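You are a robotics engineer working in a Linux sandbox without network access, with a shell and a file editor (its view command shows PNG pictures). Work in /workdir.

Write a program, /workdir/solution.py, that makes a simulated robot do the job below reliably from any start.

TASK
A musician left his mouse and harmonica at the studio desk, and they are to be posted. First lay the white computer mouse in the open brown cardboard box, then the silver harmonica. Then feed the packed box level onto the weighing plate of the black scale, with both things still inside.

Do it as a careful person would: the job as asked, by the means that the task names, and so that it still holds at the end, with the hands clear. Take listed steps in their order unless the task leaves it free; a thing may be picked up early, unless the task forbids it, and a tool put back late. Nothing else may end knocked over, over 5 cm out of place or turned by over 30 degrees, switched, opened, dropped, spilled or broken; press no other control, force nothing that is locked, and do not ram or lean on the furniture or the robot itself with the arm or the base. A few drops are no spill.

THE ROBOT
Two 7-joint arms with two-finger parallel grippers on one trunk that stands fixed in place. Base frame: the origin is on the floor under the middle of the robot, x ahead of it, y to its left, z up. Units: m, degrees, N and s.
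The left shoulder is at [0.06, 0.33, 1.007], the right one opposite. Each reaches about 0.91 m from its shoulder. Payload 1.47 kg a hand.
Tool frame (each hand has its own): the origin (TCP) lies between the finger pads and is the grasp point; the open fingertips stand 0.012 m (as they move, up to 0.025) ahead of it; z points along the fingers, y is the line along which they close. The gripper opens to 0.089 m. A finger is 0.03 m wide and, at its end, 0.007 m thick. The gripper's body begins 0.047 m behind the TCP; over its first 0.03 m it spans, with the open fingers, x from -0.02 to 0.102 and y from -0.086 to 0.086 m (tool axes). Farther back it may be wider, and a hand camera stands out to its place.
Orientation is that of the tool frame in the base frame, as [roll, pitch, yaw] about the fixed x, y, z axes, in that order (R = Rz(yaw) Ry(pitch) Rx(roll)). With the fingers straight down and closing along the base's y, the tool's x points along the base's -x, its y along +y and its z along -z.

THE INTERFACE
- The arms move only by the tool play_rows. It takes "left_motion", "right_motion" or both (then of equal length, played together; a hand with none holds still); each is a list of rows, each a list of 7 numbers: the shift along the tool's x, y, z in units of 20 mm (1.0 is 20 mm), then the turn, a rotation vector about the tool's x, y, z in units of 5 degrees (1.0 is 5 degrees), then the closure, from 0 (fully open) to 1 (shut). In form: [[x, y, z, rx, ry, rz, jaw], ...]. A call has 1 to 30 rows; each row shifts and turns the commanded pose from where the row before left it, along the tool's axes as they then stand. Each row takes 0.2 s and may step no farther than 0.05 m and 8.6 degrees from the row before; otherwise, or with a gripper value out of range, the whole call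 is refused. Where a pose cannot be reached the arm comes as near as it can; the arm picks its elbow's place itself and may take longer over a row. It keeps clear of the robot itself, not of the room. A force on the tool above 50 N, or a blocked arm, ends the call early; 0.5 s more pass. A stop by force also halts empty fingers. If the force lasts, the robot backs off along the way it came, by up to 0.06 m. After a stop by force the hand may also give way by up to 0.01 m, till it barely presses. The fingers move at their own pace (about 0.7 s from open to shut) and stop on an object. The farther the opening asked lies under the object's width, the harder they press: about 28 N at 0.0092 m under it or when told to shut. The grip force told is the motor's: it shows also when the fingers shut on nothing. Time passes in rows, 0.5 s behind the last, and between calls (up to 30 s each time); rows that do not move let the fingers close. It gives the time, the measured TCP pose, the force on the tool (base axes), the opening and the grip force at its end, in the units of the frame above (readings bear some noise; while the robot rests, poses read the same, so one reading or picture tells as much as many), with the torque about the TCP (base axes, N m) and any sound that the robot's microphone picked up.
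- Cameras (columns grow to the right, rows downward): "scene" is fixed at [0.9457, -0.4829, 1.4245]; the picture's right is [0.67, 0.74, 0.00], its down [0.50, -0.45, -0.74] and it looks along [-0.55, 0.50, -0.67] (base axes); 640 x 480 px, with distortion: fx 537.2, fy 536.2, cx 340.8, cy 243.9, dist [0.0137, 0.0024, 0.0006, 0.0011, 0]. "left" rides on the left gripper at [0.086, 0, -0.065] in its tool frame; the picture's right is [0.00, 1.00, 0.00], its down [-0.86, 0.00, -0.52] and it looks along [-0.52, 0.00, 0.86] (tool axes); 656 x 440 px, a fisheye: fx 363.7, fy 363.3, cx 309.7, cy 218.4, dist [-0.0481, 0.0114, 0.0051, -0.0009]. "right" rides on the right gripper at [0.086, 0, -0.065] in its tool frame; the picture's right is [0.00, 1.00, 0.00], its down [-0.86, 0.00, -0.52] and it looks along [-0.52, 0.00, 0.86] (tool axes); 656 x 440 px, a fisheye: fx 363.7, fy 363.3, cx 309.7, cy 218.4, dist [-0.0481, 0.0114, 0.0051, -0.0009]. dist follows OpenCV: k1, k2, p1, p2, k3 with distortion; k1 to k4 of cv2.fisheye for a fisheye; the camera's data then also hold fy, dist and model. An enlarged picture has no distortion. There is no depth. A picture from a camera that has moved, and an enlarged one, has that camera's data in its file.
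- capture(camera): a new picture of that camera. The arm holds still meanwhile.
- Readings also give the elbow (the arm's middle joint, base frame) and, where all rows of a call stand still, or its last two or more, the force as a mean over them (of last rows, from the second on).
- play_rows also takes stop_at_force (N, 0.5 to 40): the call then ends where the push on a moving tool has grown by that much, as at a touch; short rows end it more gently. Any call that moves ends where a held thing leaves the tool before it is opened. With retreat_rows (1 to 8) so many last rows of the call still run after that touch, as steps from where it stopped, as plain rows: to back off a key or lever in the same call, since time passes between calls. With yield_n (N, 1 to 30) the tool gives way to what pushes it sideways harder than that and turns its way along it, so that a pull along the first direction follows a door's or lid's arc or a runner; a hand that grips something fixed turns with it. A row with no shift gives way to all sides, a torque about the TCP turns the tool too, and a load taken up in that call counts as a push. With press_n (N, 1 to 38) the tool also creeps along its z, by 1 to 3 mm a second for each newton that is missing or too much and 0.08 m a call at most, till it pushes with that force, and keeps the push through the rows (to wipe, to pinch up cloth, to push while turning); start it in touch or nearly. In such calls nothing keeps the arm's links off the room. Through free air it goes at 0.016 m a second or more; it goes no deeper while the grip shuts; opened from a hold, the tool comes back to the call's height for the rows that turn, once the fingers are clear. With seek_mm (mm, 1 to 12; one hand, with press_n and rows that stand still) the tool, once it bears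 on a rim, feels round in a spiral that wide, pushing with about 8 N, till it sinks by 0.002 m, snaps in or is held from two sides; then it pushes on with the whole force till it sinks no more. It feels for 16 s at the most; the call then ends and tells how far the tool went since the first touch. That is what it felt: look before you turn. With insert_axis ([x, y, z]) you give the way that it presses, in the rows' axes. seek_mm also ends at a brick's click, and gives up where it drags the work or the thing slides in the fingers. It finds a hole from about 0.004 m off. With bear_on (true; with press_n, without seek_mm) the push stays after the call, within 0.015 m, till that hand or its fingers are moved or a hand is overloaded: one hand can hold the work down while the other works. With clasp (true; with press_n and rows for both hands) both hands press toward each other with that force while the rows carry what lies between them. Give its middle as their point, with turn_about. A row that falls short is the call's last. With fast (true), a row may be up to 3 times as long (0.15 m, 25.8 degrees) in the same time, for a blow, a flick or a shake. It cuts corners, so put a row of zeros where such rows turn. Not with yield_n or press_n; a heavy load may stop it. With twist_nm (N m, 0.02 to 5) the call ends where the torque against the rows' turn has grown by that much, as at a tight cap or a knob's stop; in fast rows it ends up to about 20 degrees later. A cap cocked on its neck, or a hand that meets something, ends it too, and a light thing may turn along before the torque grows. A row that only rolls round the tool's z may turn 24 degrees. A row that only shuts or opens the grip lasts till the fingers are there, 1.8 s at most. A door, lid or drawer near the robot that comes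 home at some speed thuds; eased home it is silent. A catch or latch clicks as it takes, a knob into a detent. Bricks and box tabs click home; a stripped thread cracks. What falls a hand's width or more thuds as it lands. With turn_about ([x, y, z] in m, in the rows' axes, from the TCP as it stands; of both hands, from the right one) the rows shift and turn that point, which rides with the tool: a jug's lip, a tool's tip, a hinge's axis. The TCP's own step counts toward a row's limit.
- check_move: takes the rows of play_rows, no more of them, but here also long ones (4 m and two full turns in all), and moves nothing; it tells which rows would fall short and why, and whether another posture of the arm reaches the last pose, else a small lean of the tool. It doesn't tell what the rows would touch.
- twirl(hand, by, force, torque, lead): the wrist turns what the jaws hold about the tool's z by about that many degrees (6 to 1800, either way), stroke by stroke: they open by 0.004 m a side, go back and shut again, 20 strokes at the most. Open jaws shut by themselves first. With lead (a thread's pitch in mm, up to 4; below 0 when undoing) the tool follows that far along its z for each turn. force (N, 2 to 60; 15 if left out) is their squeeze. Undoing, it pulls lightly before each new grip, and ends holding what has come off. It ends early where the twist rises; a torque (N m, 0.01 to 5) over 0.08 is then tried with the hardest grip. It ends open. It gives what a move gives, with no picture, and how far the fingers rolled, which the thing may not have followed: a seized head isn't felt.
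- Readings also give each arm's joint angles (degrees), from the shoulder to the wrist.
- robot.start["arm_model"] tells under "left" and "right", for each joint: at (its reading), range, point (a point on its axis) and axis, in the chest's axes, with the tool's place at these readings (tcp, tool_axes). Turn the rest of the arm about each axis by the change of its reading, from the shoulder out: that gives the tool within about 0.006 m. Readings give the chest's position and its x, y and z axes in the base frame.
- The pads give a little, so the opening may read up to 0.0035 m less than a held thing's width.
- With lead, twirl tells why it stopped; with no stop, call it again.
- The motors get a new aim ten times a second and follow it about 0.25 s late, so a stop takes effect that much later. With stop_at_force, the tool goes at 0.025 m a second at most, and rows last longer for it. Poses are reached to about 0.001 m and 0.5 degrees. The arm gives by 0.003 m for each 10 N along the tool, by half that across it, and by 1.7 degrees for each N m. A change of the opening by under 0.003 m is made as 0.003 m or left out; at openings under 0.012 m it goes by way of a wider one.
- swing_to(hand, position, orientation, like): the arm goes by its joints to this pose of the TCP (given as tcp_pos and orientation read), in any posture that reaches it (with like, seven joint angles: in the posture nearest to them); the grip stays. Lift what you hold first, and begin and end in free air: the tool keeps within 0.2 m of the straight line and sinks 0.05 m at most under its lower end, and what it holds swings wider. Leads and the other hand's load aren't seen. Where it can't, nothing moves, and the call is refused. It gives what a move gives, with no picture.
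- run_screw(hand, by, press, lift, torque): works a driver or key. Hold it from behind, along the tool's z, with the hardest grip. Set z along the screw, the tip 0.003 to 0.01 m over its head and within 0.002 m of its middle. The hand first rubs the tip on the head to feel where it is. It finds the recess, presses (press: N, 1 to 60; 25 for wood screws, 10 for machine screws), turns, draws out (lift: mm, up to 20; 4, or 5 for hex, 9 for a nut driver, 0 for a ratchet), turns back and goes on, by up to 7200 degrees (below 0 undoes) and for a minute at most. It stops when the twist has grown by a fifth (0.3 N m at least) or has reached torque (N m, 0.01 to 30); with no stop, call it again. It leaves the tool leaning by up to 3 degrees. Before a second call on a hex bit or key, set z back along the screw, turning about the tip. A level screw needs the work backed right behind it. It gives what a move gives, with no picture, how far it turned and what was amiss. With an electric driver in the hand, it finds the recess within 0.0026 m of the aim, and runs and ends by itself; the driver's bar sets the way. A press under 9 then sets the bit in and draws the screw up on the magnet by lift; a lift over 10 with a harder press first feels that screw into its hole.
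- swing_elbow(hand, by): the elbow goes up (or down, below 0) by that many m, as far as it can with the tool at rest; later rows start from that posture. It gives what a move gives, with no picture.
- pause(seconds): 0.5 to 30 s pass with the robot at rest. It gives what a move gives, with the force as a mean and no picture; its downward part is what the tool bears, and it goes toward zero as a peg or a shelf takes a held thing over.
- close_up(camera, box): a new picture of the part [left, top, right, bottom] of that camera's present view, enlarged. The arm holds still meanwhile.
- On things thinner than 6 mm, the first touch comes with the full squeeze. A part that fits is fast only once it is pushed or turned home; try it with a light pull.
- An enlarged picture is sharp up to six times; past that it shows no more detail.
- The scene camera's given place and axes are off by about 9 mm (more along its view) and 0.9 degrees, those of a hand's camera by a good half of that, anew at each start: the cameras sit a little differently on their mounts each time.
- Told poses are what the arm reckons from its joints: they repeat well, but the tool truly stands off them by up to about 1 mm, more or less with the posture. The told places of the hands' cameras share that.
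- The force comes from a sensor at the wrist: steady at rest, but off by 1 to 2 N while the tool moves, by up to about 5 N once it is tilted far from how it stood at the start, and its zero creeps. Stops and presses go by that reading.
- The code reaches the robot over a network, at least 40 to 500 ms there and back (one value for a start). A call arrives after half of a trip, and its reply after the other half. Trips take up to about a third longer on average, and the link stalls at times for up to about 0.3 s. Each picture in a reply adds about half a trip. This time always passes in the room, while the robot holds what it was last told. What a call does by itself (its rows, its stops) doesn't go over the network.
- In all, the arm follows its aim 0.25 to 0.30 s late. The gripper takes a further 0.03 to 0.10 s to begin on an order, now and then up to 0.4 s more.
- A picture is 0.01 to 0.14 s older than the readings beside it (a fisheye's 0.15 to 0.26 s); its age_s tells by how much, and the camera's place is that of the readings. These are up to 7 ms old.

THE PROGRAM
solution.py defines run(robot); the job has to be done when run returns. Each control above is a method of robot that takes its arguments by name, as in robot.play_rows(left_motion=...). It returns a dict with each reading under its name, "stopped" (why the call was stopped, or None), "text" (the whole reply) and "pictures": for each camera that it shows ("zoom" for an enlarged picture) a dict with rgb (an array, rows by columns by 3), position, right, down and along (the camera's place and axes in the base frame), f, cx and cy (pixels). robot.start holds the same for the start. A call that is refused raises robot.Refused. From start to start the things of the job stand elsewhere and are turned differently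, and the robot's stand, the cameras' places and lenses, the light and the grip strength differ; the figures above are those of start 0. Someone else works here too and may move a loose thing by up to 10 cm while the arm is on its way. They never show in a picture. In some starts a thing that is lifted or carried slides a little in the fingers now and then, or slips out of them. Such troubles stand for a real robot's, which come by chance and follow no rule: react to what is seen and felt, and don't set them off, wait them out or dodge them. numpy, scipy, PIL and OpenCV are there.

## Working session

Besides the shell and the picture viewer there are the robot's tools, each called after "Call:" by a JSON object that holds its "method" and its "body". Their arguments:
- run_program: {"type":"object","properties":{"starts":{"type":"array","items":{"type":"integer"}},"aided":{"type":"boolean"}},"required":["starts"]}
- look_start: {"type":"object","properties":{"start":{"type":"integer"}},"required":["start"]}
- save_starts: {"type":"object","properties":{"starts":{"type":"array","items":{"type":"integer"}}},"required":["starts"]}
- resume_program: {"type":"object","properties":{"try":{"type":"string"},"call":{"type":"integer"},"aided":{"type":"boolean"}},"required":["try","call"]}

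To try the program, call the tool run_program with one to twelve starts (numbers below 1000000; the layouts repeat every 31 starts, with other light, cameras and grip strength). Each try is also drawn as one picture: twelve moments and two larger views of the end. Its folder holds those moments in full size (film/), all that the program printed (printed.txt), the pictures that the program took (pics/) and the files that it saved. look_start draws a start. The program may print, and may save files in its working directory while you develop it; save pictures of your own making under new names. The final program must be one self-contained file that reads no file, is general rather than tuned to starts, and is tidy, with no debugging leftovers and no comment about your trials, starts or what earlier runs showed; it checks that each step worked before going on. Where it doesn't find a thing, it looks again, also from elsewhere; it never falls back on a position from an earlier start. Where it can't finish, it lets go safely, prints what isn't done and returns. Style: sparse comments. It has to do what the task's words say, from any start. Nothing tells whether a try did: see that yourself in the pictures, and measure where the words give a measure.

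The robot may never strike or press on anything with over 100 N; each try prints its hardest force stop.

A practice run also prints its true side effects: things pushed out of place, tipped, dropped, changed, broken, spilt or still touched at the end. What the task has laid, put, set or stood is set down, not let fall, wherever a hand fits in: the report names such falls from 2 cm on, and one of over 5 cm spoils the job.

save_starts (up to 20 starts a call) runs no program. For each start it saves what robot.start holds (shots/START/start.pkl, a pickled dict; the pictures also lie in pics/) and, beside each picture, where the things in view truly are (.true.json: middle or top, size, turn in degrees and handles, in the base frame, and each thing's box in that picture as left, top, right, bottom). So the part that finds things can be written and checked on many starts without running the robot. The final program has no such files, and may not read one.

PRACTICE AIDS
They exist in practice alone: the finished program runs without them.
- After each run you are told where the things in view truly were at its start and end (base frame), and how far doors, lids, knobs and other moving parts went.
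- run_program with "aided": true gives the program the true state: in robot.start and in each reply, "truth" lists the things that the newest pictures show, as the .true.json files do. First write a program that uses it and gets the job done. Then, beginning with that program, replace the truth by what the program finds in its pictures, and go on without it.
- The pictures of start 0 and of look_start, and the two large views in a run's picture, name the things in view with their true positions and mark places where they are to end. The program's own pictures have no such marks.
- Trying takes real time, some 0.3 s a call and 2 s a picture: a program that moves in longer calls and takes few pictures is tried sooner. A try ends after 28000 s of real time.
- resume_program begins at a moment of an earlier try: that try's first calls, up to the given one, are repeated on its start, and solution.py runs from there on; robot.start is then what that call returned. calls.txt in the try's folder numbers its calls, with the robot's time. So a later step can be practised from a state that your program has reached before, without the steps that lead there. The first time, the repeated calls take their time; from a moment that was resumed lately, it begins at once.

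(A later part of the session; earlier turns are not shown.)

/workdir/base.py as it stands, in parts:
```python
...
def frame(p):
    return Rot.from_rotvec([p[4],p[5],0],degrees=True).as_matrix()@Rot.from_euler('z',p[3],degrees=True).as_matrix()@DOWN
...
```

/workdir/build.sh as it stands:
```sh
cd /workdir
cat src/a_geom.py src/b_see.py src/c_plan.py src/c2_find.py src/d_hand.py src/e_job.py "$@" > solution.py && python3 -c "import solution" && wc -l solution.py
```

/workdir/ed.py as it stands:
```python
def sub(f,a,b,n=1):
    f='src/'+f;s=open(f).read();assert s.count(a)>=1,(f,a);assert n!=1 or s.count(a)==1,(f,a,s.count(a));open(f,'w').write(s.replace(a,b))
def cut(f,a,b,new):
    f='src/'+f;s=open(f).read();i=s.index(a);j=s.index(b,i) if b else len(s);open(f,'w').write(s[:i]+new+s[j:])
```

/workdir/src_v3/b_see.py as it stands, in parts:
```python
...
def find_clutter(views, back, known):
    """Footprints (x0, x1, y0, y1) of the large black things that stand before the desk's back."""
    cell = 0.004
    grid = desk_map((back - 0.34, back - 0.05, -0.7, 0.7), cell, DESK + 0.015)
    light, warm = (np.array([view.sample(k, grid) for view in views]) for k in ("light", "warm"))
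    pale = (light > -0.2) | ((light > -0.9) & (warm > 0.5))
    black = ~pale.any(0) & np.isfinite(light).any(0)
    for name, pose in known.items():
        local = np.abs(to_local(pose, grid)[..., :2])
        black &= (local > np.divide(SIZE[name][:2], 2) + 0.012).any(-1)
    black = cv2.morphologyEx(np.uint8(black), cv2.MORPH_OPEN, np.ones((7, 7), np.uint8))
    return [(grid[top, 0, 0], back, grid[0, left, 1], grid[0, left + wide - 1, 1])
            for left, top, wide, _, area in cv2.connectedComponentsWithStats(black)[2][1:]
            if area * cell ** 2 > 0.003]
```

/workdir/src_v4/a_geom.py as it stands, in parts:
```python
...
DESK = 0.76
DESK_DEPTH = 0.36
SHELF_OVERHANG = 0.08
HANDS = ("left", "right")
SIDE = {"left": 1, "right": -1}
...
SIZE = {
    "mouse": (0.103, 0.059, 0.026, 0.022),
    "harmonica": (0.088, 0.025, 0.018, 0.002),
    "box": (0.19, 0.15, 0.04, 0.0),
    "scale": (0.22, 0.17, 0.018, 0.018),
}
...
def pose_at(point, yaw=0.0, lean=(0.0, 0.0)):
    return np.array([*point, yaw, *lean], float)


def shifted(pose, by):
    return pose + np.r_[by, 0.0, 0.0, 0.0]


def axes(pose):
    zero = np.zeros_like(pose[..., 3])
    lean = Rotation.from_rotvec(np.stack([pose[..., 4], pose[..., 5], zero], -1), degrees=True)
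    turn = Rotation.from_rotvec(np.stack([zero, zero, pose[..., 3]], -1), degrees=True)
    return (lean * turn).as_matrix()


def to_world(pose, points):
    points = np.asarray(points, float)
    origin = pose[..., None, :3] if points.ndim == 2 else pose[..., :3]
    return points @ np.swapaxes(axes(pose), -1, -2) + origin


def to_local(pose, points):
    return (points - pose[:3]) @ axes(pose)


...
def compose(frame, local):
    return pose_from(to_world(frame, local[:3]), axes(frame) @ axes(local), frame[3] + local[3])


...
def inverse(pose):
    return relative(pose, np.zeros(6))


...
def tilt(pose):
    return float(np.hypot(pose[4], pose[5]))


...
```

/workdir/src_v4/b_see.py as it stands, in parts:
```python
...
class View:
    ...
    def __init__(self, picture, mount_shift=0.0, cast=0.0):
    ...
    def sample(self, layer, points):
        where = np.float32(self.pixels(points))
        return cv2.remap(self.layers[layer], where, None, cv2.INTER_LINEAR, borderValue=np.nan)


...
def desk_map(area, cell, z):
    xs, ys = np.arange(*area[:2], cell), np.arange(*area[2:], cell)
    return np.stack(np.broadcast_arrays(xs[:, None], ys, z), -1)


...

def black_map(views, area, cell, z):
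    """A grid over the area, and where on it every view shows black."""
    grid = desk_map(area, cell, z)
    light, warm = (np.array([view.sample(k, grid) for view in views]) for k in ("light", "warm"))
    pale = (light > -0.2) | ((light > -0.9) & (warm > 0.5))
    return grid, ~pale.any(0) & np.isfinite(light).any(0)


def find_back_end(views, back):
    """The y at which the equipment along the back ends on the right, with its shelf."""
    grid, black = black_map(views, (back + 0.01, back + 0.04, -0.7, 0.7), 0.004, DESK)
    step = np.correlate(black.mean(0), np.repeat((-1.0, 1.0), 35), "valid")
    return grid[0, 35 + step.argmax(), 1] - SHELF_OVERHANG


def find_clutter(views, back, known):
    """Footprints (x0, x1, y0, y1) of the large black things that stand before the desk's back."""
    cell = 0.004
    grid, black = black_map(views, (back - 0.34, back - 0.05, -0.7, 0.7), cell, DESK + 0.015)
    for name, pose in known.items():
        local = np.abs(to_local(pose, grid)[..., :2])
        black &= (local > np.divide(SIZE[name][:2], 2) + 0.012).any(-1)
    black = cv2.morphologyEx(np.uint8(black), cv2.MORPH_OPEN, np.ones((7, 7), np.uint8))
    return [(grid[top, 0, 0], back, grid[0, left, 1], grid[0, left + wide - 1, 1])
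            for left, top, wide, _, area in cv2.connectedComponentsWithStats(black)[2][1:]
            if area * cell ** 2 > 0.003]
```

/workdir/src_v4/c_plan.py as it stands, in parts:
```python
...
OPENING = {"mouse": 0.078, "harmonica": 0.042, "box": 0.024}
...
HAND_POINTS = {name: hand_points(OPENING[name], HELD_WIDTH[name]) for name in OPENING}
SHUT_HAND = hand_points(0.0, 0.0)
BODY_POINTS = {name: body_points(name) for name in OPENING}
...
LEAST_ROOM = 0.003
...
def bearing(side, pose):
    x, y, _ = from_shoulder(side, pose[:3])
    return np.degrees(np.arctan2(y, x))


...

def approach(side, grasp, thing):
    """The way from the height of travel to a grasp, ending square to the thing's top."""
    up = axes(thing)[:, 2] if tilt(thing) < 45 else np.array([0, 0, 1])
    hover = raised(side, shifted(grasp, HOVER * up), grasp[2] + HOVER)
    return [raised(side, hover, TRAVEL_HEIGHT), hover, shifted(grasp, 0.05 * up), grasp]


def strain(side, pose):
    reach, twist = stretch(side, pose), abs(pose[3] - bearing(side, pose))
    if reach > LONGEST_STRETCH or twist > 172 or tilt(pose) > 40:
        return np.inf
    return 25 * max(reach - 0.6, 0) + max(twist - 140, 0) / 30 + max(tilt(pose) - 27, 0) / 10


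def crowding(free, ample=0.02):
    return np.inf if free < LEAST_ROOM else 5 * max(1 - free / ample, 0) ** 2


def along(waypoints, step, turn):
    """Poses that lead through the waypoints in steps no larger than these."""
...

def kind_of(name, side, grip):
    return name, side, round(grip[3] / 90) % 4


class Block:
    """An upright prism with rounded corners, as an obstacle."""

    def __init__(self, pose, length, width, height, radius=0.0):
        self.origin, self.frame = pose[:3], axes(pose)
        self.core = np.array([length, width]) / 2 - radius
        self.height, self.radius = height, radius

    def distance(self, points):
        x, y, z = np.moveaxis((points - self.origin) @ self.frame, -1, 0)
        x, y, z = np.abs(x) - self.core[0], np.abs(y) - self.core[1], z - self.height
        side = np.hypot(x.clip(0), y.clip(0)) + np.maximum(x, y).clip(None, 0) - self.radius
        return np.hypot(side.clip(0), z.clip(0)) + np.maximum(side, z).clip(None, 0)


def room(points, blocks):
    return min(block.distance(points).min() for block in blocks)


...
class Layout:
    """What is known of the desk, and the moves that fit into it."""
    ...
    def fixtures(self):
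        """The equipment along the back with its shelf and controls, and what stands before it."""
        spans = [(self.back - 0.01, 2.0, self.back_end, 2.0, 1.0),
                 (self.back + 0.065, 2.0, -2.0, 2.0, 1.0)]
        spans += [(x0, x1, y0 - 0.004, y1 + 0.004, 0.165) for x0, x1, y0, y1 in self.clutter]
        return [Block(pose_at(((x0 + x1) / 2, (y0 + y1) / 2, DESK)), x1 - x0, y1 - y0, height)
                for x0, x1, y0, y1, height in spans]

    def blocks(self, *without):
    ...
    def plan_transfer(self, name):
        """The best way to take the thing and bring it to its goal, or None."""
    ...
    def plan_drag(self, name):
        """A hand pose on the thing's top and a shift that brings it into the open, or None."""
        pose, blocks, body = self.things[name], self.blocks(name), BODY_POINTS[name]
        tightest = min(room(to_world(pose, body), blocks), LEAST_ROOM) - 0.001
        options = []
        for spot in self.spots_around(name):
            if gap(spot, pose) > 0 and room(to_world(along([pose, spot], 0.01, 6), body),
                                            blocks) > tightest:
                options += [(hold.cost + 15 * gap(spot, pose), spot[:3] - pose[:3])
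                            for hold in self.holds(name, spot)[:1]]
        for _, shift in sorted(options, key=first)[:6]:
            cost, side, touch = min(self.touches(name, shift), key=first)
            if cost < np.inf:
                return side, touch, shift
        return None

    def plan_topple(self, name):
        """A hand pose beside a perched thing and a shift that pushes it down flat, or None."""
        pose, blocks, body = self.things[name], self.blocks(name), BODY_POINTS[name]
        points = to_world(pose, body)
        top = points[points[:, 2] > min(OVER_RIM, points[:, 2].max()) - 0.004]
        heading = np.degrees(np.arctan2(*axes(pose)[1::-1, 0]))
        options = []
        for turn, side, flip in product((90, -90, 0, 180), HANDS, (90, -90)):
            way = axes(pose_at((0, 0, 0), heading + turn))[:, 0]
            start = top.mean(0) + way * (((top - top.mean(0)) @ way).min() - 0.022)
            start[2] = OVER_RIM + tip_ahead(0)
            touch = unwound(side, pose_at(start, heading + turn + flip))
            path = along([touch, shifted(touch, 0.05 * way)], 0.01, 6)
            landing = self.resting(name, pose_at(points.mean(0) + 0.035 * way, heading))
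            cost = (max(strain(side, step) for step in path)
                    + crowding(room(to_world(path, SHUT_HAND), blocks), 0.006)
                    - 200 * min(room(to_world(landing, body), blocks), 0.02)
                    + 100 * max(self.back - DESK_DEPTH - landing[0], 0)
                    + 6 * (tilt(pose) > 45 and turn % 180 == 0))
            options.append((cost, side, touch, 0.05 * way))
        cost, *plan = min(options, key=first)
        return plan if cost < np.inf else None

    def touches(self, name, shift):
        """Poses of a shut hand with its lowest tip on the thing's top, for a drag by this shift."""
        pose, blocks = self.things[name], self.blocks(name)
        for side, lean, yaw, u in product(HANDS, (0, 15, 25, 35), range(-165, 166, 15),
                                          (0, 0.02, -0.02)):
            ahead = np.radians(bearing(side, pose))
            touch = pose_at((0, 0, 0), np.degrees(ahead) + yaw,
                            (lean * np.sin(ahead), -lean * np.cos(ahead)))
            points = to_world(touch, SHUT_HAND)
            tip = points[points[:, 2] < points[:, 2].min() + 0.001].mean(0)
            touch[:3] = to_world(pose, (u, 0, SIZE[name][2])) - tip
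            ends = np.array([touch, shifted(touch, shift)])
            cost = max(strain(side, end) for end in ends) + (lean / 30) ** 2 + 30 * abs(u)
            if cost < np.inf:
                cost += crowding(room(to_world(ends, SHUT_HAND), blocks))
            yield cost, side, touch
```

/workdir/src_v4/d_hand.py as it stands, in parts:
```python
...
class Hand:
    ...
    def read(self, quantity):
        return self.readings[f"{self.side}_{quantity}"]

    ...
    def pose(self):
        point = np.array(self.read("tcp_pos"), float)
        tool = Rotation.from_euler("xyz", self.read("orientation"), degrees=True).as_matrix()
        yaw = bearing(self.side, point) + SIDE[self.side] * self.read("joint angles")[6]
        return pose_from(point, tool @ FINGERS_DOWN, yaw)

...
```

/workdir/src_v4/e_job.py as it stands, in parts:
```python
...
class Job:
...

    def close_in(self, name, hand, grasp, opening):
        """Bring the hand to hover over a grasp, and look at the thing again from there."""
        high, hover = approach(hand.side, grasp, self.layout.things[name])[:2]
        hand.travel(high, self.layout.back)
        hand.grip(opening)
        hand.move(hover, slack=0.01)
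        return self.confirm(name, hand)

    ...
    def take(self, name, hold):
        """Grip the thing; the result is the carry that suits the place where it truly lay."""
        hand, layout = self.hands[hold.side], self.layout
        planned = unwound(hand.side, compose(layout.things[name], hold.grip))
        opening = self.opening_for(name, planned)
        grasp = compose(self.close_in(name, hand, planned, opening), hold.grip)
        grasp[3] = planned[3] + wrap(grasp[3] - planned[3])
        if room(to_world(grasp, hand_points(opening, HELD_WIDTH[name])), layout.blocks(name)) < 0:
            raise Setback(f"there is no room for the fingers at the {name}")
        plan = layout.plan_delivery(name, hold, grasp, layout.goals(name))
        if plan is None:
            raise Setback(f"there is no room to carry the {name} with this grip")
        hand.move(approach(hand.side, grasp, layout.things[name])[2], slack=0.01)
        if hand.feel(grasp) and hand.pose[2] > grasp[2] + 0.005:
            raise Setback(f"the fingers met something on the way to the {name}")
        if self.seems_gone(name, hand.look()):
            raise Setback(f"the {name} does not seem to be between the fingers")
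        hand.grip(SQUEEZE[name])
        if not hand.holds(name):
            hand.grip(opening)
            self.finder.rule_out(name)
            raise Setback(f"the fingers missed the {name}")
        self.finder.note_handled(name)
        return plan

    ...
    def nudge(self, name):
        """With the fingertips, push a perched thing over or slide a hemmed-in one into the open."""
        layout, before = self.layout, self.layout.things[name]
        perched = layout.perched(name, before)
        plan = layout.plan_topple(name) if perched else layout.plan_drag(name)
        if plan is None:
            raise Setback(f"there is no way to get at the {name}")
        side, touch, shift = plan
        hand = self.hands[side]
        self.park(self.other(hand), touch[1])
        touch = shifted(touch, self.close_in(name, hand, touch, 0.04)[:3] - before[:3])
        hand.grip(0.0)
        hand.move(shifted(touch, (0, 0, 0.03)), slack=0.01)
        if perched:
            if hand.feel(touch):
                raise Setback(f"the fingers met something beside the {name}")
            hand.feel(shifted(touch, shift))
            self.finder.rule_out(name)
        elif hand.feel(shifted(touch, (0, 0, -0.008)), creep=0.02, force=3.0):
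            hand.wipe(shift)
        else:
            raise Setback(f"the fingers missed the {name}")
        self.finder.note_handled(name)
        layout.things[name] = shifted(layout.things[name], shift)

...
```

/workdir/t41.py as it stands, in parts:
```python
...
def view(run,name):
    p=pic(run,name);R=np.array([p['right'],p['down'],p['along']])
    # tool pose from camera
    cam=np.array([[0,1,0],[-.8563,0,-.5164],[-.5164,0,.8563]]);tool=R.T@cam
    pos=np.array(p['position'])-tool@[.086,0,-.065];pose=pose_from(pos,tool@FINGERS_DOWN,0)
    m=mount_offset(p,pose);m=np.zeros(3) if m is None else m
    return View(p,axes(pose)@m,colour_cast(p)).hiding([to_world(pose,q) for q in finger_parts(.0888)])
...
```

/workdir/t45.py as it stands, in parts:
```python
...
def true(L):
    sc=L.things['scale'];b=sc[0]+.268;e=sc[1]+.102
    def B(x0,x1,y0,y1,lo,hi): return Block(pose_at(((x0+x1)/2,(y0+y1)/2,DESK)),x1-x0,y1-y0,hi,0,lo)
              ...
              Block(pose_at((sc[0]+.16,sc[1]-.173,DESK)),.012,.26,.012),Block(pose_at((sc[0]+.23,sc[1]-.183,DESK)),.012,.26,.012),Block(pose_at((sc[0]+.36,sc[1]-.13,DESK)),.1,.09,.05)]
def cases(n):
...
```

```bash
cd /workdir && cat ed.py && python3 - <<'E'
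exec(open('ed.py').read())
sub('a_geom.py','''SHELF_OVERHANG = 0.08
''','')
sub('b_see.py','''def black_map(views, area, cell, z):
    """A grid over the area, and where on it every view shows black."""
    grid = desk_map(area, cell, z)
    light, warm = (np.array([view.sample(k, grid) for view in views]) for k in ("light", "warm"))
    pale = (light > -0.2) | ((light > -0.9) & (warm > 0.5))
    return grid, ~pale.any(0) & np.isfinite(light).any(0)


def find_back_end(views, back):
    """The y at which the equipment along the back ends on the right, with its shelf."""
    grid, black = black_map(views, (back + 0.01, back + 0.04, -0.7, 0.7), 0.004, DESK)
    step = np.correlate(black.mean(0), np.repeat((-1.0, 1.0), 35), "valid")
    return grid[0, 35 + step.argmax(), 1] - SHELF_OVERHANG
''','''def black_map(views, grid):
    """Where on the grid every view shows black."""
    light, warm = (np.array([view.sample(k, grid) for view in views]) for k in ("light", "warm"))
    pale = (light > -0.2) | ((light > -0.9) & (warm > 0.5))
    return ~pale.any(0) & np.isfinite(light).any(0)


def find_back_end(views, back):
    """The y at which the black front of the equipment along the back ends on the right."""
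    front = desk_map((DESK + 0.015, DESK + 0.1, -0.7, 0.7), 0.002, back)[..., ::-1]
    step = np.correlate(black_map(views, front).mean(0), np.repeat((-1.0, 1.0), 70), "valid")
    return front[0, 70 + step.argmax(), 1]
''')
sub('b_see.py','''    grid, black = black_map(views, (back - 0.34, back - 0.05, -0.7, 0.7), cell, DESK + 0.015)
''','''    grid = desk_map((back - 0.34, back - 0.05, -0.7, 0.7), cell, DESK + 0.015)
    black = black_map(views, grid)
''')
sub('c_plan.py','''    def __init__(self, pose, length, width, height, radius=0.0):
        self.origin, self.frame = pose[:3], axes(pose)
        self.core = np.array([length, width]) / 2 - radius
        self.height, self.radius = height, radius
''','''    def __init__(self, pose, length, width, height, radius=0.0, floor=-1.0):
        self.origin, self.frame = pose[:3], axes(pose)
        self.core = np.array([length, width]) / 2 - radius
        self.floor, self.height, self.radius = floor, height, radius
''')
sub('c_plan.py','''        x, y, z = np.abs(x) - self.core[0], np.abs(y) - self.core[1], z - self.height
''','''        x, y = np.abs(x) - self.core[0], np.abs(y) - self.core[1]
        z = np.maximum(z - self.height, self.floor - z)
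''')
sub('c_plan.py','''        """The equipment along the back with its shelf and controls, and what stands before it."""
        spans = [(self.back - 0.01, 2.0, self.back_end, 2.0, 1.0),
                 (self.back + 0.065, 2.0, -2.0, 2.0, 1.0)]
        spans += [(x0, x1, y0 - 0.004, y1 + 0.004, 0.165) for x0, x1, y0, y1 in self.clutter]
        return [Block(pose_at(((x0 + x1) / 2, (y0 + y1) / 2, DESK)), x1 - x0, y1 - y0, height)
                for x0, x1, y0, y1, height in spans]
''','''        back, end = self.back, self.back_end
        rack = (back - 0.01, 2.0, end - 0.03, 2.0, -1.0, 1.0)
        shelf = (back - 0.006, 2.0, end - 0.06, 2.0, 0.115, 0.145)
        gear_beside = (back + 0.04, 2.0, -2.0, end - 0.18, -1.0, 1.0)
        clutter = [(x0, x1, y0 - 0.004, y1 + 0.004, -1.0, 0.165) for x0, x1, y0, y1 in self.clutter]
        return [Block(pose_at(((x0 + x1) / 2, (y0 + y1) / 2, DESK)), x1 - x0, y1 - y0, top, 0, low)
                for x0, x1, y0, y1, low, top in (rack, shelf, gear_beside, *clutter)]
''')
E
sh build.sh; python3 t41.py | tail -2; (OMP_NUM_THREADS=1 python3 t45.py 0 60 > o0.txt & OMP_NUM_THREADS=1 python3 t45.py 1 60 > o1.txt; wait); cat o0.txt o1.txt
```

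```text
def sub(f,a,b,n=1):
    f='src/'+f;s=open(f).read();assert s.count(a)>=1,(f,a);assert n!=1 or s.count(a)==1,(f,a,s.count(a));open(f,'w').write(s.replace(a,b))
def cut(f,a,b,new):
    f='src/'+f;s=open(f).read();i=s.index(a);j=s.index(b,i) if b else len(s);open(f,'w').write(s[:i]+new+s[j:])
1412 solution.py
0.013396466698072818 0 None ('right', array([  0.83892491,  -0.37404209,   0.80372911, -76.13177823,
        -0.69131902, -34.99317188]), array([-1.00000000e-01,  0.00000000e+00, -1.11022302e-16]))
0 29 FAIL h -0.020 0.093   88 abs 0.800 -0.055
15 17 FAIL h 0.012 -0.071  -62 abs 0.829 -0.322
23 55 FAIL h 0.036 -0.092  -73 abs 0.908 -0.139
23 59 FAIL h 0.029 -0.093  -73 abs 0.896 -0.146
Counter({'okD': 58, 'ok': 56, 'FAIL': 4}) 422.1060287952423
0 28 FAIL h -0.024 0.052   88 abs 0.797 -0.096
0 32 FAIL h -0.023 0.094   88 abs 0.799 -0.056
0 48 FAIL h -0.020 0.147   88 abs 0.797 -0.003
12 0 FAIL h -0.055 0.157  -21 abs 0.758 -0.043
15 3 FAIL h 0.018 -0.069  -62 abs 0.831 -0.318
23 19 FAIL h 0.051 -0.069  -73 abs 0.917 -0.117
23 31 FAIL h 0.024 -0.091  -73 abs 0.897 -0.137
23 58 FAIL h 0.024 -0.082  -73 abs 0.889 -0.132
29 43 FAIL h -0.046 0.172   41 abs 0.725 -0.079
Counter({'okD': 70, 'ok': 53, 'FAIL': 9}) 503.3012731075287
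```

```bash
cd /workdir && python3 - <<'E'
exec(open('ed.py').read())
sub('c_plan.py','tilt(pose) > 40:','tilt(pose) > 46:')
sub('c_plan.py','''        for _, shift in sorted(options, key=first)[:6]:
            cost, side, touch = min(self.touches(name, shift), key=first)
            if cost < np.inf:
                return side, touch, shift
        return None
''','''        for _, shift in sorted(options, key=first)[:8]:
            least, best = np.inf, None
            for cost, side, touch in sorted(touches(name, pose, shift), key=first):
                if cost < least:
                    path = np.linspace(touch, shifted(touch, shift), 3)
                    cost += crowding(room(to_world(path, SHUT_HAND), blocks))
                if cost < least:
                    least, best = cost, (side, touch, shift)
            if best:
                return best
        return None
''')
cut('c_plan.py','''
    def touches(self, name, shift):''',None,'')
sub('c_plan.py','''def kind_of(name, side, grip):''','''def touches(name, pose, shift):
    """Poses of a shut hand with its lowest tip on the thing's top, for a drag by this shift."""
    spots = [(0, 0), (0, 0.005), (0, -0.005), (0.02, 0), (-0.02, 0), (0.032, 0), (-0.032, 0)]
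    leans = [(0, 0), *product((15, 25, 35, 45), (0, 30, -30))]
    for side, (lean, aside), yaw in product(HANDS, leans, range(-165, 166, 15)):
        ahead = bearing(side, pose)
        heading = np.radians(ahead + aside)
        hand = pose_at((0, 0, 0), ahead + yaw, (lean * np.sin(heading), -lean * np.cos(heading)))
        points = to_world(hand, SHUT_HAND)
        tip = points[points[:, 2] < points[:, 2].min() + 0.001].mean(0)
        for u, v in spots:
            touch = shifted(hand, to_world(pose, (u, v, SIZE[name][2])) - tip)
            cost = (max(strain(side, touch), strain(side, shifted(touch, shift)))
                    + (lean / 30) ** 2 + abs(aside) / 100 + 30 * abs(u) + 200 * abs(v))
            yield cost, side, touch


def kind_of(name, side, grip):''')
E
tail -c 300 src/c_plan.py; sh build.sh; time python3 t41.py | tail -2; cat > t46.py <<'E'
from t45 import *
want={(0,29),(15,17),(23,55),(23,59),(0,28),(0,32),(0,48),(12,0),(15,3),(23,19),(23,31),(23,58),(29,43)}
for s,k,L in cases(60):
    if (s,k) in want:
        h=L.things['harmonica'].copy();t=time.time()
        P=L.plan_transfer('mouse');L.things['mouse']=compose(P.end,inverse(P.hold.grip))
        d=L.plan_drag('harmonica');print(s,k,'room %.3f'%room(to_world(h,BODY_POINTS['harmonica']),true(L)),d and (d[0],np.round(d[1],3).tolist(),np.round(d[2],3).tolist()),'%.1fs'%(time.time()-t),flush=True)
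E
python3 t46.py
```

```text
s), 0.02)
                    + 100 * max(self.back - DESK_DEPTH - landing[0], 0)
                    + 6 * (tilt(pose) > 45 and turn % 180 == 0))
            options.append((cost, side, touch, 0.05 * way))
        cost, *plan = min(options, key=first)
        return plan if cost < np.inf else None
1418 solution.py
0.013396466698072818 0 None ('right', array([  0.83752751,  -0.3670359 ,   0.80188655, 118.86822177,
        16.89788611, -30.65063531]), array([-1.00000000e-01,  0.00000000e+00, -1.11022302e-16]))
0 28 room 0.008 ('right', [0.783, -0.087, 0.804, -87.398, 10.584, -33.361], [-0.092, -0.038, 0.0]) 6.1s
0 29 room 0.004 ('right', [0.786, -0.046, 0.804, -84.598, 12.201, -32.805], [-0.092, -0.038, 0.0]) 6.3s
0 32 room 0.005 ('right', [0.785, -0.047, 0.804, -84.651, 12.171, -32.816], [-0.092, -0.038, 0.0]) 6.1s
0 48 room 0.007 None 16.7s
12 0 room 0.010 ('right', [0.745, -0.047, 0.804, 157.354, 27.713, -21.378], [-0.027, -0.065, 0.0]) 6.2s
15 3 room 0.006 ('right', [0.842, -0.348, 0.804, 135.894, 17.971, -30.034], [-0.1, 0.0, 0.0]) 5.1s
15 17 room 0.010 ('right', [0.833, -0.344, 0.804, 105.577, 17.804, -30.133], [-0.1, 0.0, 0.0]) 5.3s
23 19 room 0.004 None 1.8s
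23 31 room 0.024 ('right', [0.89, -0.159, 0.8, -76.996, 10.126, -43.846], [-0.092, -0.038, 0.0]) 3.0s
23 55 room 0.026 None 2.1s
23 58 room 0.018 ('right', [0.883, -0.154, 0.8, -76.54, 10.474, -43.764], [-0.092, -0.038, 0.0]) 3.1s
23 59 room 0.033 ('right', [0.884, -0.137, 0.802, -92.582, 9.677, -43.947], [-0.092, -0.038, 0.0]) 3.0s
29 43 room 0.003 ('right', [0.708, -0.108, 0.804, 155.686, 19.342, -15.839], [-0.017, -0.042, 0.0]) 6.3s
real	0m12.829s
user	0m11.969s
sys	0m0.919s
```

```bash
cd /workdir && cat > src/x_drag.py <<'E'


_pt=Layout.plan_transfer;_touches=touches;FORCED=[0]
def plan_transfer(self,name):
    if name=='harmonica' and not FORCED[0]: FORCED[0]=1;return None
    return _pt(self,name)
Layout.plan_transfer=plan_transfer
def touches(name,pose,shift):
    k=int(abs(pose[3]))%3
    for cost,side,touch in _touches(name,pose,shift):
        if FORCED[0]==1:
            l=to_local(pose,to_world(touch,(0,0,-0.025)))
            cost+=20*(tilt(touch)<44)*(k!=1)+20*(abs(l[0])<.026)*(k==1)+20*(tilt(touch)<34)
        yield cost,side,touch
_nudge=Job.nudge
def nudge(self,name):
    try: _nudge(self,name)
    finally: FORCED[0]=2;print('nudged')
Job.nudge=nudge
E
sh build.sh src/y_log.py
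```

```text
1463 solution.py
```

Call:
{"method": "run_program", "body": {"starts": [108], "aided": true}}

```text
start 108: the program ran to its end; ended at 165 s after 82 calls; force stops 0; side effects: none; picture: runs/020_start108/film.png
truly, at the start (base frame, m): computer mouse middle [0.565, 0.175, 0.776], turned -78.0 degrees; mailing box top [0.558, -0.045, 0.763], turned 91.0 degrees; harmonica middle [0.755, -0.325, 0.769], turned -62.0 degrees; mailing box middle [0.558, -0.045, 0.78], turned 91.0 degrees; kitchen scale pan top [0.568, -0.35, 0.778], turned -90.0 degrees; kitchen scale tare button middle [0.464, -0.405, 0.779], slid to -0.0 (shut 0.0, open 0.002); round mouse pad middle [0.587, 0.185, 0.761], turned -90.0 degrees; kitchen scale middle [0.55, -0.35, 0.769], turned -90.0 degrees; small video monitor middle [0.717, 0.052, 0.838], turned -92.0 degrees
truly, at the end (base frame, m): computer mouse middle [0.569, -0.319, 0.794], turned -89.0 degrees; mailing box top [0.566, -0.348, 0.781], turned 90.0 degrees; harmonica middle [0.563, -0.395, 0.79], turned -179.0 degrees; mailing box middle [0.566, -0.348, 0.798], turned 90.0 degrees; kitchen scale pan top [0.568, -0.35, 0.778], turned -90.0 degrees; round mouse pad middle [0.587, 0.185, 0.761], turned -90.0 degrees; kitchen scale middle [0.55, -0.35, 0.769], turned -90.0 degrees; small video monitor middle [0.717, 0.052, 0.838], turned -92.0 degrees; kitchen scale tare button middle [0.464, -0.405, 0.779], slid to -0.0 (shut 0.0, open 0.002); computer power button middle [0.814, -0.206, 0.844], slid to -0.0 (shut 0.0, open 0.003)
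truly, parts that move: kitchen scale tare button slides from 0 (shut) to 2 (open) mm: -0 at the start, -0 to -0 on the way, -0 at the end; computer power button slides from 0 (shut) to 3 (open) mm: -0 at the start, -0 to -0 on the way, -0 at the end; modeller power button slides from 0 (shut) to 3 (open) mm: -0 at the start, -0 to -0 on the way, -0 at the end; modeller level knob turns from 0 (shut) to 270 (open) degrees: 135 at the start, 135 to 135 on the way, 135 at the end; modeller treble knob turns from 0 (shut) to 270 (open) degrees: 135 at the start, 135 to 135 on the way, 135 at the end; modeller bass knob turns from 0 (shut) to 270 (open) degrees: 135 at the start, 135 to 135 on the way, 135 at the end; modeller store button slides from 0 (shut) to 3 (open) mm: -0 at the start, -0 to -0 on the way, -0 at the end; modeller drive knob turns from 0 (shut) to 270 (open) degrees: 135 at the start, 135 to 135 on the way, 135 at the end
Done.
cpu 22 looks 25
```

```bash
cd /workdir && cat > src/x_resume.py <<'E'


class Resumed:
    def __init__(s,r):
        s.r=r;s.Refused=r.Refused
        a=dict(r.pause(seconds=0.5));a['pictures']={h:r.capture(camera=h)['pictures'][h] for h in HANDS};s.start=a
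    def __getattr__(s,k): return getattr(s.r,k)
_run2=run
def run(robot): _run2(Resumed(robot))
E
sh build.sh src/y_log.py src/x_resume.py
```

```text
1472 solution.py
```

Call:
{"method": "resume_program", "body": {"try": "019_start108", "call": 52, "aided": true}}

```text
start 108: the program ran to its end; ended at 264 s after 76 calls; force stops 0; side effects: none; picture: runs/021_start108/film.png
truly, at the start (base frame, m): computer mouse middle [0.565, 0.175, 0.776], turned -78.0 degrees; mailing box top [0.558, -0.045, 0.763], turned 91.0 degrees; harmonica middle [0.755, -0.325, 0.769], turned -62.0 degrees; mailing box middle [0.558, -0.045, 0.78], turned 91.0 degrees; kitchen scale pan top [0.568, -0.35, 0.778], turned -90.0 degrees; kitchen scale tare button middle [0.464, -0.405, 0.779], slid to -0.0 (shut 0.0, open 0.002); round mouse pad middle [0.587, 0.185, 0.761], turned -90.0 degrees; kitchen scale middle [0.55, -0.35, 0.769], turned -90.0 degrees; small video monitor middle [0.717, 0.052, 0.838], turned -92.0 degrees
truly, at the end (base frame, m): computer mouse middle [0.57, -0.318, 0.794], turned -90.0 degrees; mailing box top [0.567, -0.346, 0.781], turned 90.0 degrees; harmonica middle [0.568, -0.39, 0.79], turned 0.0 degrees; mailing box middle [0.567, -0.346, 0.798], turned 90.0 degrees; kitchen scale pan top [0.568, -0.35, 0.778], turned -90.0 degrees; round mouse pad middle [0.587, 0.185, 0.761], turned -90.0 degrees; kitchen scale middle [0.55, -0.35, 0.769], turned -90.0 degrees; small video monitor middle [0.717, 0.052, 0.838], turned -92.0 degrees; kitchen scale tare button middle [0.464, -0.405, 0.779], slid to -0.0 (shut 0.0, open 0.002); computer power button middle [0.814, -0.206, 0.844], slid to -0.0 (shut 0.0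, open 0.003)
truly, parts that move: kitchen scale tare button slides from 0 (shut) to 2 (open) mm: -0 at the start, -0 to -0 on the way, -0 at the end; computer power button slides from 0 (shut) to 3 (open) mm: -0 at the start, -0 to -0 on the way, -0 at the end; modeller power button slides from 0 (shut) to 3 (open) mm: -0 at the start, -0 to -0 on the way, -0 at the end; modeller level knob turns from 0 (shut) to 270 (open) degrees: 135 at the start, 135 to 135 on the way, 135 at the end; modeller treble knob turns from 0 (shut) to 270 (open) degrees: 135 at the start, 135 to 135 on the way, 135 at the end; modeller bass knob turns from 0 (shut) to 270 (open) degrees: 135 at the start, 135 to 135 on the way, 135 at the end; modeller store button slides from 0 (shut) to 3 (open) mm: -0 at the start, -0 to -0 on the way, -0 at the end; modeller drive knob turns from 0 (shut) to 270 (open) degrees: 135 at the start, 135 to 135 on the way, 135 at the end
Done.
cpu 27 looks 23
```

```bash
cd /workdir && grep -n "nudge\|wipe\|search harmonica\|feel" runs/021_start108/moves.txt | cut -c1-230 | head -20
```

```text
10:# search harmonica look_for look 9 [0.834, -0.336, 0.76, 116.558, 0.0, 0.0] q0.92 seen1.00 ERR [-2, 1, 0] -2
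15:# search harmonica confirm look 10 [0.831, -0.333, 0.76, 114.2, 0.0, 0.0] q0.94 seen0.48 ERR [-5, 4, 0] -5
16:141.3 r nudge n1 -> [0.844, -0.355, 0.898, -0.692, 17.225, -30.543] miss [0.2, -0.1, -0.7, -0.0, 0.0, 0.0] w0.0000 F[-0.4, 1.4, -0.1] J[1.0, 51.0, -10.0, 64.0, 42.0, 42.0, -29.0] 
17:142.4 r nudge n2 -> [0.841, -0.353, 0.838, -0.673, 17.221, -30.639] miss [0.0, -0.4, -0.0, -0.3, -0.1, -0.2] w0.0000 F[-0.6, 0.9, 0.3] J[1.0, 55.0, -10.0, 66.0, 47.0, 36.0, -35.0] 
18:146.6 r nudge n19 -> [0.842, -0.352, 0.806, -0.192, 17.491, -30.392] miss [0.6, 0.5, 6.7, 0.2, 0.2, 0.0] w0.0000 F[-0.4, 1.1, 0.6] J[0.0, 58.0, -8.0, 66.0, 48.0, 34.0, -37.0] stopped in row 18 (right hand): the force on the too
19:151.8 r nudge n23 -> [0.744, -0.352, 0.806, -0.165, 17.377, -30.682] miss [1.7, -0.1, 0.0, 0.0, -0.1, -0.3] w0.0000 F[1.3, 0.6, 4.5] J[-3.0, 39.0, -0.0, 98.0, 58.0, 22.0, -54.0] 
27:# search harmonica search_desk look 12 [0.734, -0.335, 0.76, 125.761, 0.0, 0.0] q0.86 seen1.00 ERR [-3, 3, 0] -0
32:# search harmonica confirm look 13 [0.736, -0.336, 0.76, 126.403, 0.0, 0.0] q0.90 seen1.00 ERR [-1, 2, 0] 0
48:# search harmonica search_desk look 17 [0.56, -0.086, 0.763, 1.742, 0.0, 0.0] q0.91 seen1.00 ERR [0, 3, 0] -0
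70:# search harmonica search_desk look 22 [0.565, -0.387, 0.781, 0.333, 0.0, 0.0] q0.90 seen1.00 ERR [-3, 3, 0] 0
```

View /workdir/runs/021_start108/film.png

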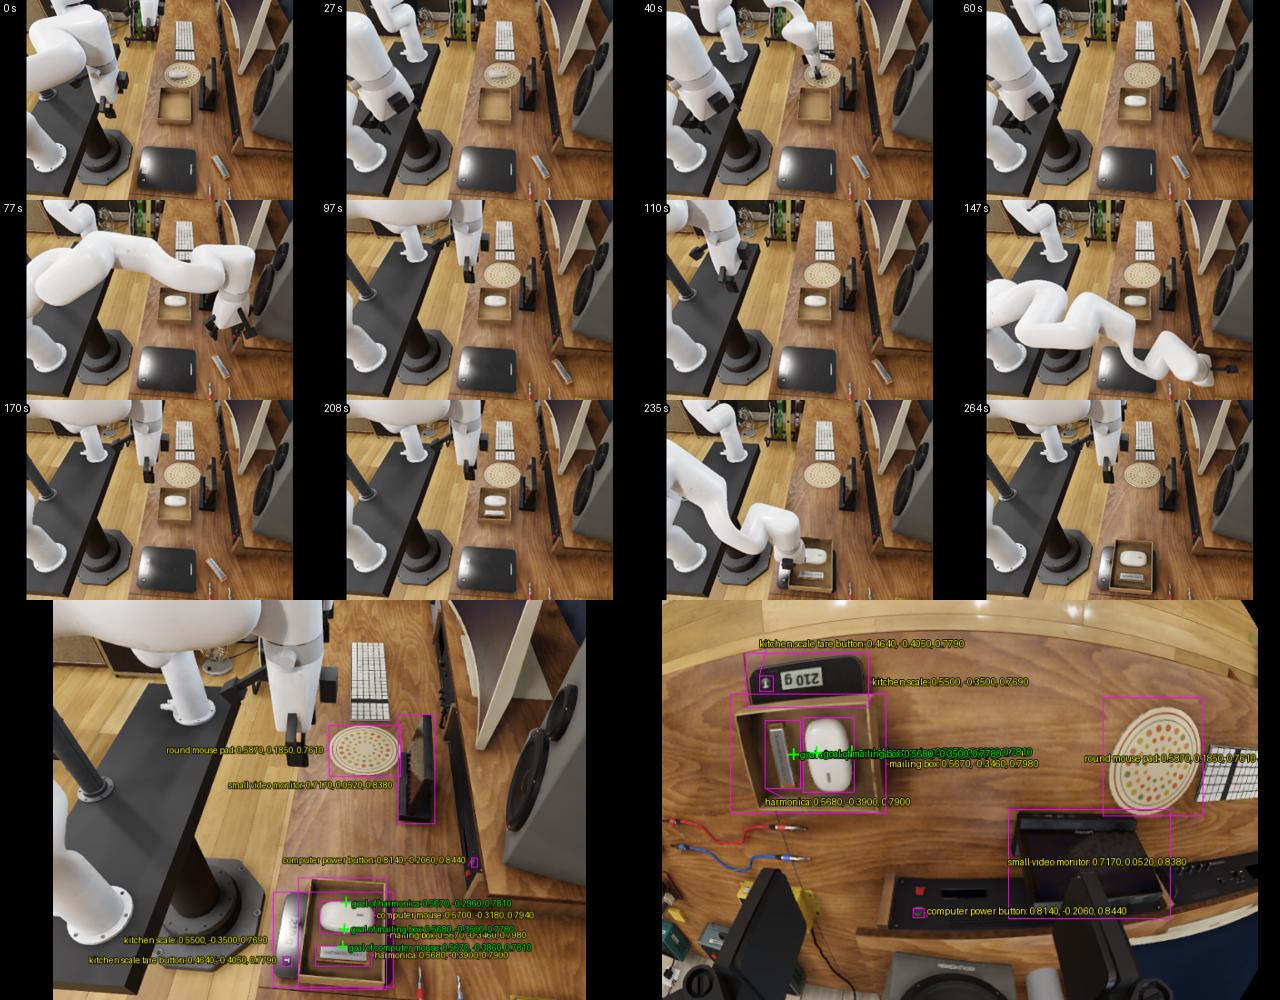

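```bash
cd /workdir && python3 - <<'E'
exec(open('ed.py').read())
cut('c_plan.py','''        for _, shift in sorted(options, key=first)[:8]:''','''    def plan_topple''','''        for _, shift in sorted(options, key=first)[:8]:
            touch = self.plan_touch(name, shift)
            if touch:
                return *touch, shift
        return None

    def plan_touch(self, name, shift):
        """The hand, and its pose on the thing's top, that best drags it by this shift, or None."""
        pose, blocks, best = self.things[name], self.blocks(name), (np.inf, None)
        for cost, side, touch in sorted(touches(name, pose, shift), key=first):
            if cost < best[0] and room(to_world(touch, SHUT_HAND), blocks) >= LEAST_ROOM:
                way = [*approach(side, touch, pose), shifted(touch, shift)]
                free = min(room(to_world(along(part, 0.03, 6), points), blocks) for part, points
                           in ((way[:2], HAND_POINTS[name]), (way[1:], SHUT_HAND)))
                best = min(best, (cost + crowding(free), (side, touch)), key=first)
        return best[1]

''')
sub('e_job.py','''        touch = shifted(touch, self.close_in(name, hand, touch, 0.04)[:3] - before[:3])
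''','''        touch = shifted(touch, self.close_in(name, hand, touch, OPENING[name])[:3] - before[:3])
''')
E
sh build.sh; python3 t41.py | tail -2; python3 t46.py; sh build.sh src/y_log.py src/x_drag.py; python3 t27.py 2>/dev/null | awk '{print $1,$3,$4,$6,$7,$8}' | tr '\n' ';'
```

```text
1423 solution.py
0.013396466698072818 0 None ('right', array([  0.83752751,  -0.3670359 ,   0.80188655, 118.86822177,
        16.89788611, -30.65063531]), array([-1.00000000e-01,  0.00000000e+00, -1.11022302e-16]))
0 28 room 0.008 None 24.7s
0 29 room 0.004 None 18.6s
0 32 room 0.005 None 20.9s
0 48 room 0.007 None 9.5s
12 0 room 0.010 ('right', [0.762, -0.059, 0.804, 157.354, 27.713, -21.378], [-0.027, -0.065, 0.0]) 5.7s
15 3 room 0.006 ('right', [0.843, -0.348, 0.803, 120.894, 12.836, -21.453], [-0.1, 0.0, 0.0]) 4.4s
15 17 room 0.010 ('right', [0.84, -0.353, 0.803, 120.577, 12.717, -21.524], [-0.1, 0.0, 0.0]) 4.4s
23 19 room 0.004 None 1.7s
23 31 room 0.024 ('right', [0.89, -0.159, 0.8, -76.996, 10.126, -43.846], [-0.092, -0.038, 0.0]) 2.9s
23 55 room 0.026 None 1.8s
23 58 room 0.018 ('right', [0.883, -0.154, 0.8, -76.54, 10.474, -43.764], [-0.092, -0.038, 0.0]) 2.7s
23 59 room 0.033 ('right', [0.889, -0.159, 0.802, 117.418, 9.677, -43.947], [-0.092, -0.038, 0.0]) 2.9s
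29 43 room 0.003 ('right', [0.708, -0.108, 0.804, 155.686, 19.342, -15.839], [-0.017, -0.042, 0.0]) 4.7s
1487 solution.py
0 0.55 -0.25 -0.098 0.207 88;1 0.55 -0.30 -0.098 0.104 97;2 0.55 -0.25 -0.142 0.147 -59;3 0.50 -0.30 -0.175 0.133 17;4 0.50 -0.30 -0.103 0.010 140;5 0.50 -0.30 -0.067 0.179 6;6 0.55 -0.30 -0.073 0.155 -106;7 0.50 -0.30 -0.081 0.092 63;8 0.55 -0.30 -0.082 0.026 -178;9 0.50 -0.35 -0.087 0.183 135;10 0.50 -0.30 -0.096 0.063 -18;11 0.55 -0.30 -0.090 0.021 -173;12 0.55 -0.30 -0.113 0.246 -21;13 0.55 -0.30 -0.083 0.146 77;14 0.55 -0.25 -0.145 0.239 -32;15 0.55 -0.35 -0.063 0.025 -62;16 0.55 -0.25 -0.056 0.114 46;17 0.55 -0.25 -0.038 0.105 57;18 0.55 -0.30 -0.065 0.139 -168;19 0.55 -0.35 -0.155 0.185 -126;20 0.50 -0.25 -0.056 0.181 144;21 0.55 -0.30 -0.148 0.136 166;22 0.50 -0.30 -0.102 0.103 60;23 0.60 -0.15 -0.030 0.079 -73;24 0.55 -0.30 -0.145 0.203 -55;25 0.50 -0.35 -0.080 0.097 -112;26 0.35 -0.30 -0.044 0.092 -124;27 0.55 -0.30 -0.104 0.170 69;28 0.55 -0.30 -0.051 0.197 -143;29 0.50 -0.35 -0.063 0.222 41;30 0.55 -0.30 -0.090 0.148 6;
```

```bash
cd /workdir && python3 - <<'E'
exec(open('ed.py').read())
sub('c_plan.py','''def approach(side, grasp, thing):
    """The way from the height of travel to a grasp, ending square to the thing's top."""
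    up = axes(thing)[:, 2] if tilt(thing) < 45 else np.array([0, 0, 1])
''','''def approach(side, grasp, frame):
    """The way from the height of travel to a grasp, ending along the z of this frame."""
    up = axes(frame)[:, 2] if tilt(frame) < 46 else np.array([0, 0, 1])
''')
sub('c_plan.py','''                way = [*approach(side, touch, pose), shifted(touch, shift)]
''','''                way = approach(side, touch, touch)[:2]
                way += [shifted(touch, by) for by in ((0, 0, 0.03), (0, 0, 0), shift)]
''')
sub('e_job.py','''    def close_in(self, name, hand, grasp, opening):
        """Bring the hand to hover over a grasp, and look at the thing again from there."""
        high, hover = approach(hand.side, grasp, self.layout.things[name])[:2]
''','''    def close_in(self, name, hand, way, opening):
        """Bring the hand to hover on its way to the thing, and look at it again from there."""
        high, hover = way[:2]
''')
sub('e_job.py','''        grasp = compose(self.close_in(name, hand, planned, opening), hold.grip)
''','''        way = approach(hand.side, planned, layout.things[name])
        grasp = compose(self.close_in(name, hand, way, opening), hold.grip)
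''')
sub('e_job.py','''        touch = shifted(touch, self.close_in(name, hand, touch, OPENING[name])[:3] - before[:3])
''','''        seen = self.close_in(name, hand, approach(side, touch, touch), OPENING[name])
        touch = shifted(touch, seen[:3] - before[:3])
''')
E
sh build.sh; python3 t41.py | tail -2; python3 t46.py; sh build.sh src/y_log.py src/x_drag.py
```

```text
1426 solution.py
0.013396466698072818 0 None ('right', array([  0.83752751,  -0.3670359 ,   0.80188655, 118.86822177,
        16.89788611, -30.65063531]), array([-1.00000000e-01,  0.00000000e+00, -1.11022302e-16]))
0 28 room 0.008 ('right', [0.783, -0.087, 0.804, -87.398, 10.584, -33.361], [-0.092, -0.038, 0.0]) 5.1s
0 29 room 0.004 ('right', [0.786, -0.046, 0.804, -84.598, 12.201, -32.805], [-0.092, -0.038, 0.0]) 4.5s
0 32 room 0.005 ('right', [0.785, -0.047, 0.804, -84.651, 12.171, -32.816], [-0.092, -0.038, 0.0]) 4.6s
0 48 room 0.007 None 8.9s
12 0 room 0.010 ('right', [0.745, -0.047, 0.804, 157.354, 27.713, -21.378], [-0.027, -0.065, 0.0]) 4.2s
15 3 room 0.006 ('right', [0.842, -0.348, 0.804, 135.894, 17.971, -30.034], [-0.1, 0.0, 0.0]) 4.0s
15 17 room 0.010 ('right', [0.833, -0.344, 0.804, 105.577, 17.804, -30.133], [-0.1, 0.0, 0.0]) 4.2s
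23 19 room 0.004 None 1.6s
23 31 room 0.024 ('right', [0.89, -0.159, 0.8, -76.996, 10.126, -43.846], [-0.092, -0.038, 0.0]) 2.9s
23 55 room 0.026 None 1.9s
23 58 room 0.018 ('right', [0.883, -0.154, 0.8, -76.54, 10.474, -43.764], [-0.092, -0.038, 0.0]) 2.7s
23 59 room 0.033 ('right', [0.884, -0.148, 0.8, -77.582, 9.677, -43.947], [-0.092, -0.038, 0.0]) 2.6s
29 43 room 0.003 ('right', [0.708, -0.108, 0.804, 155.686, 19.342, -15.839], [-0.017, -0.042, 0.0]) 4.3s
1490 solution.py
```

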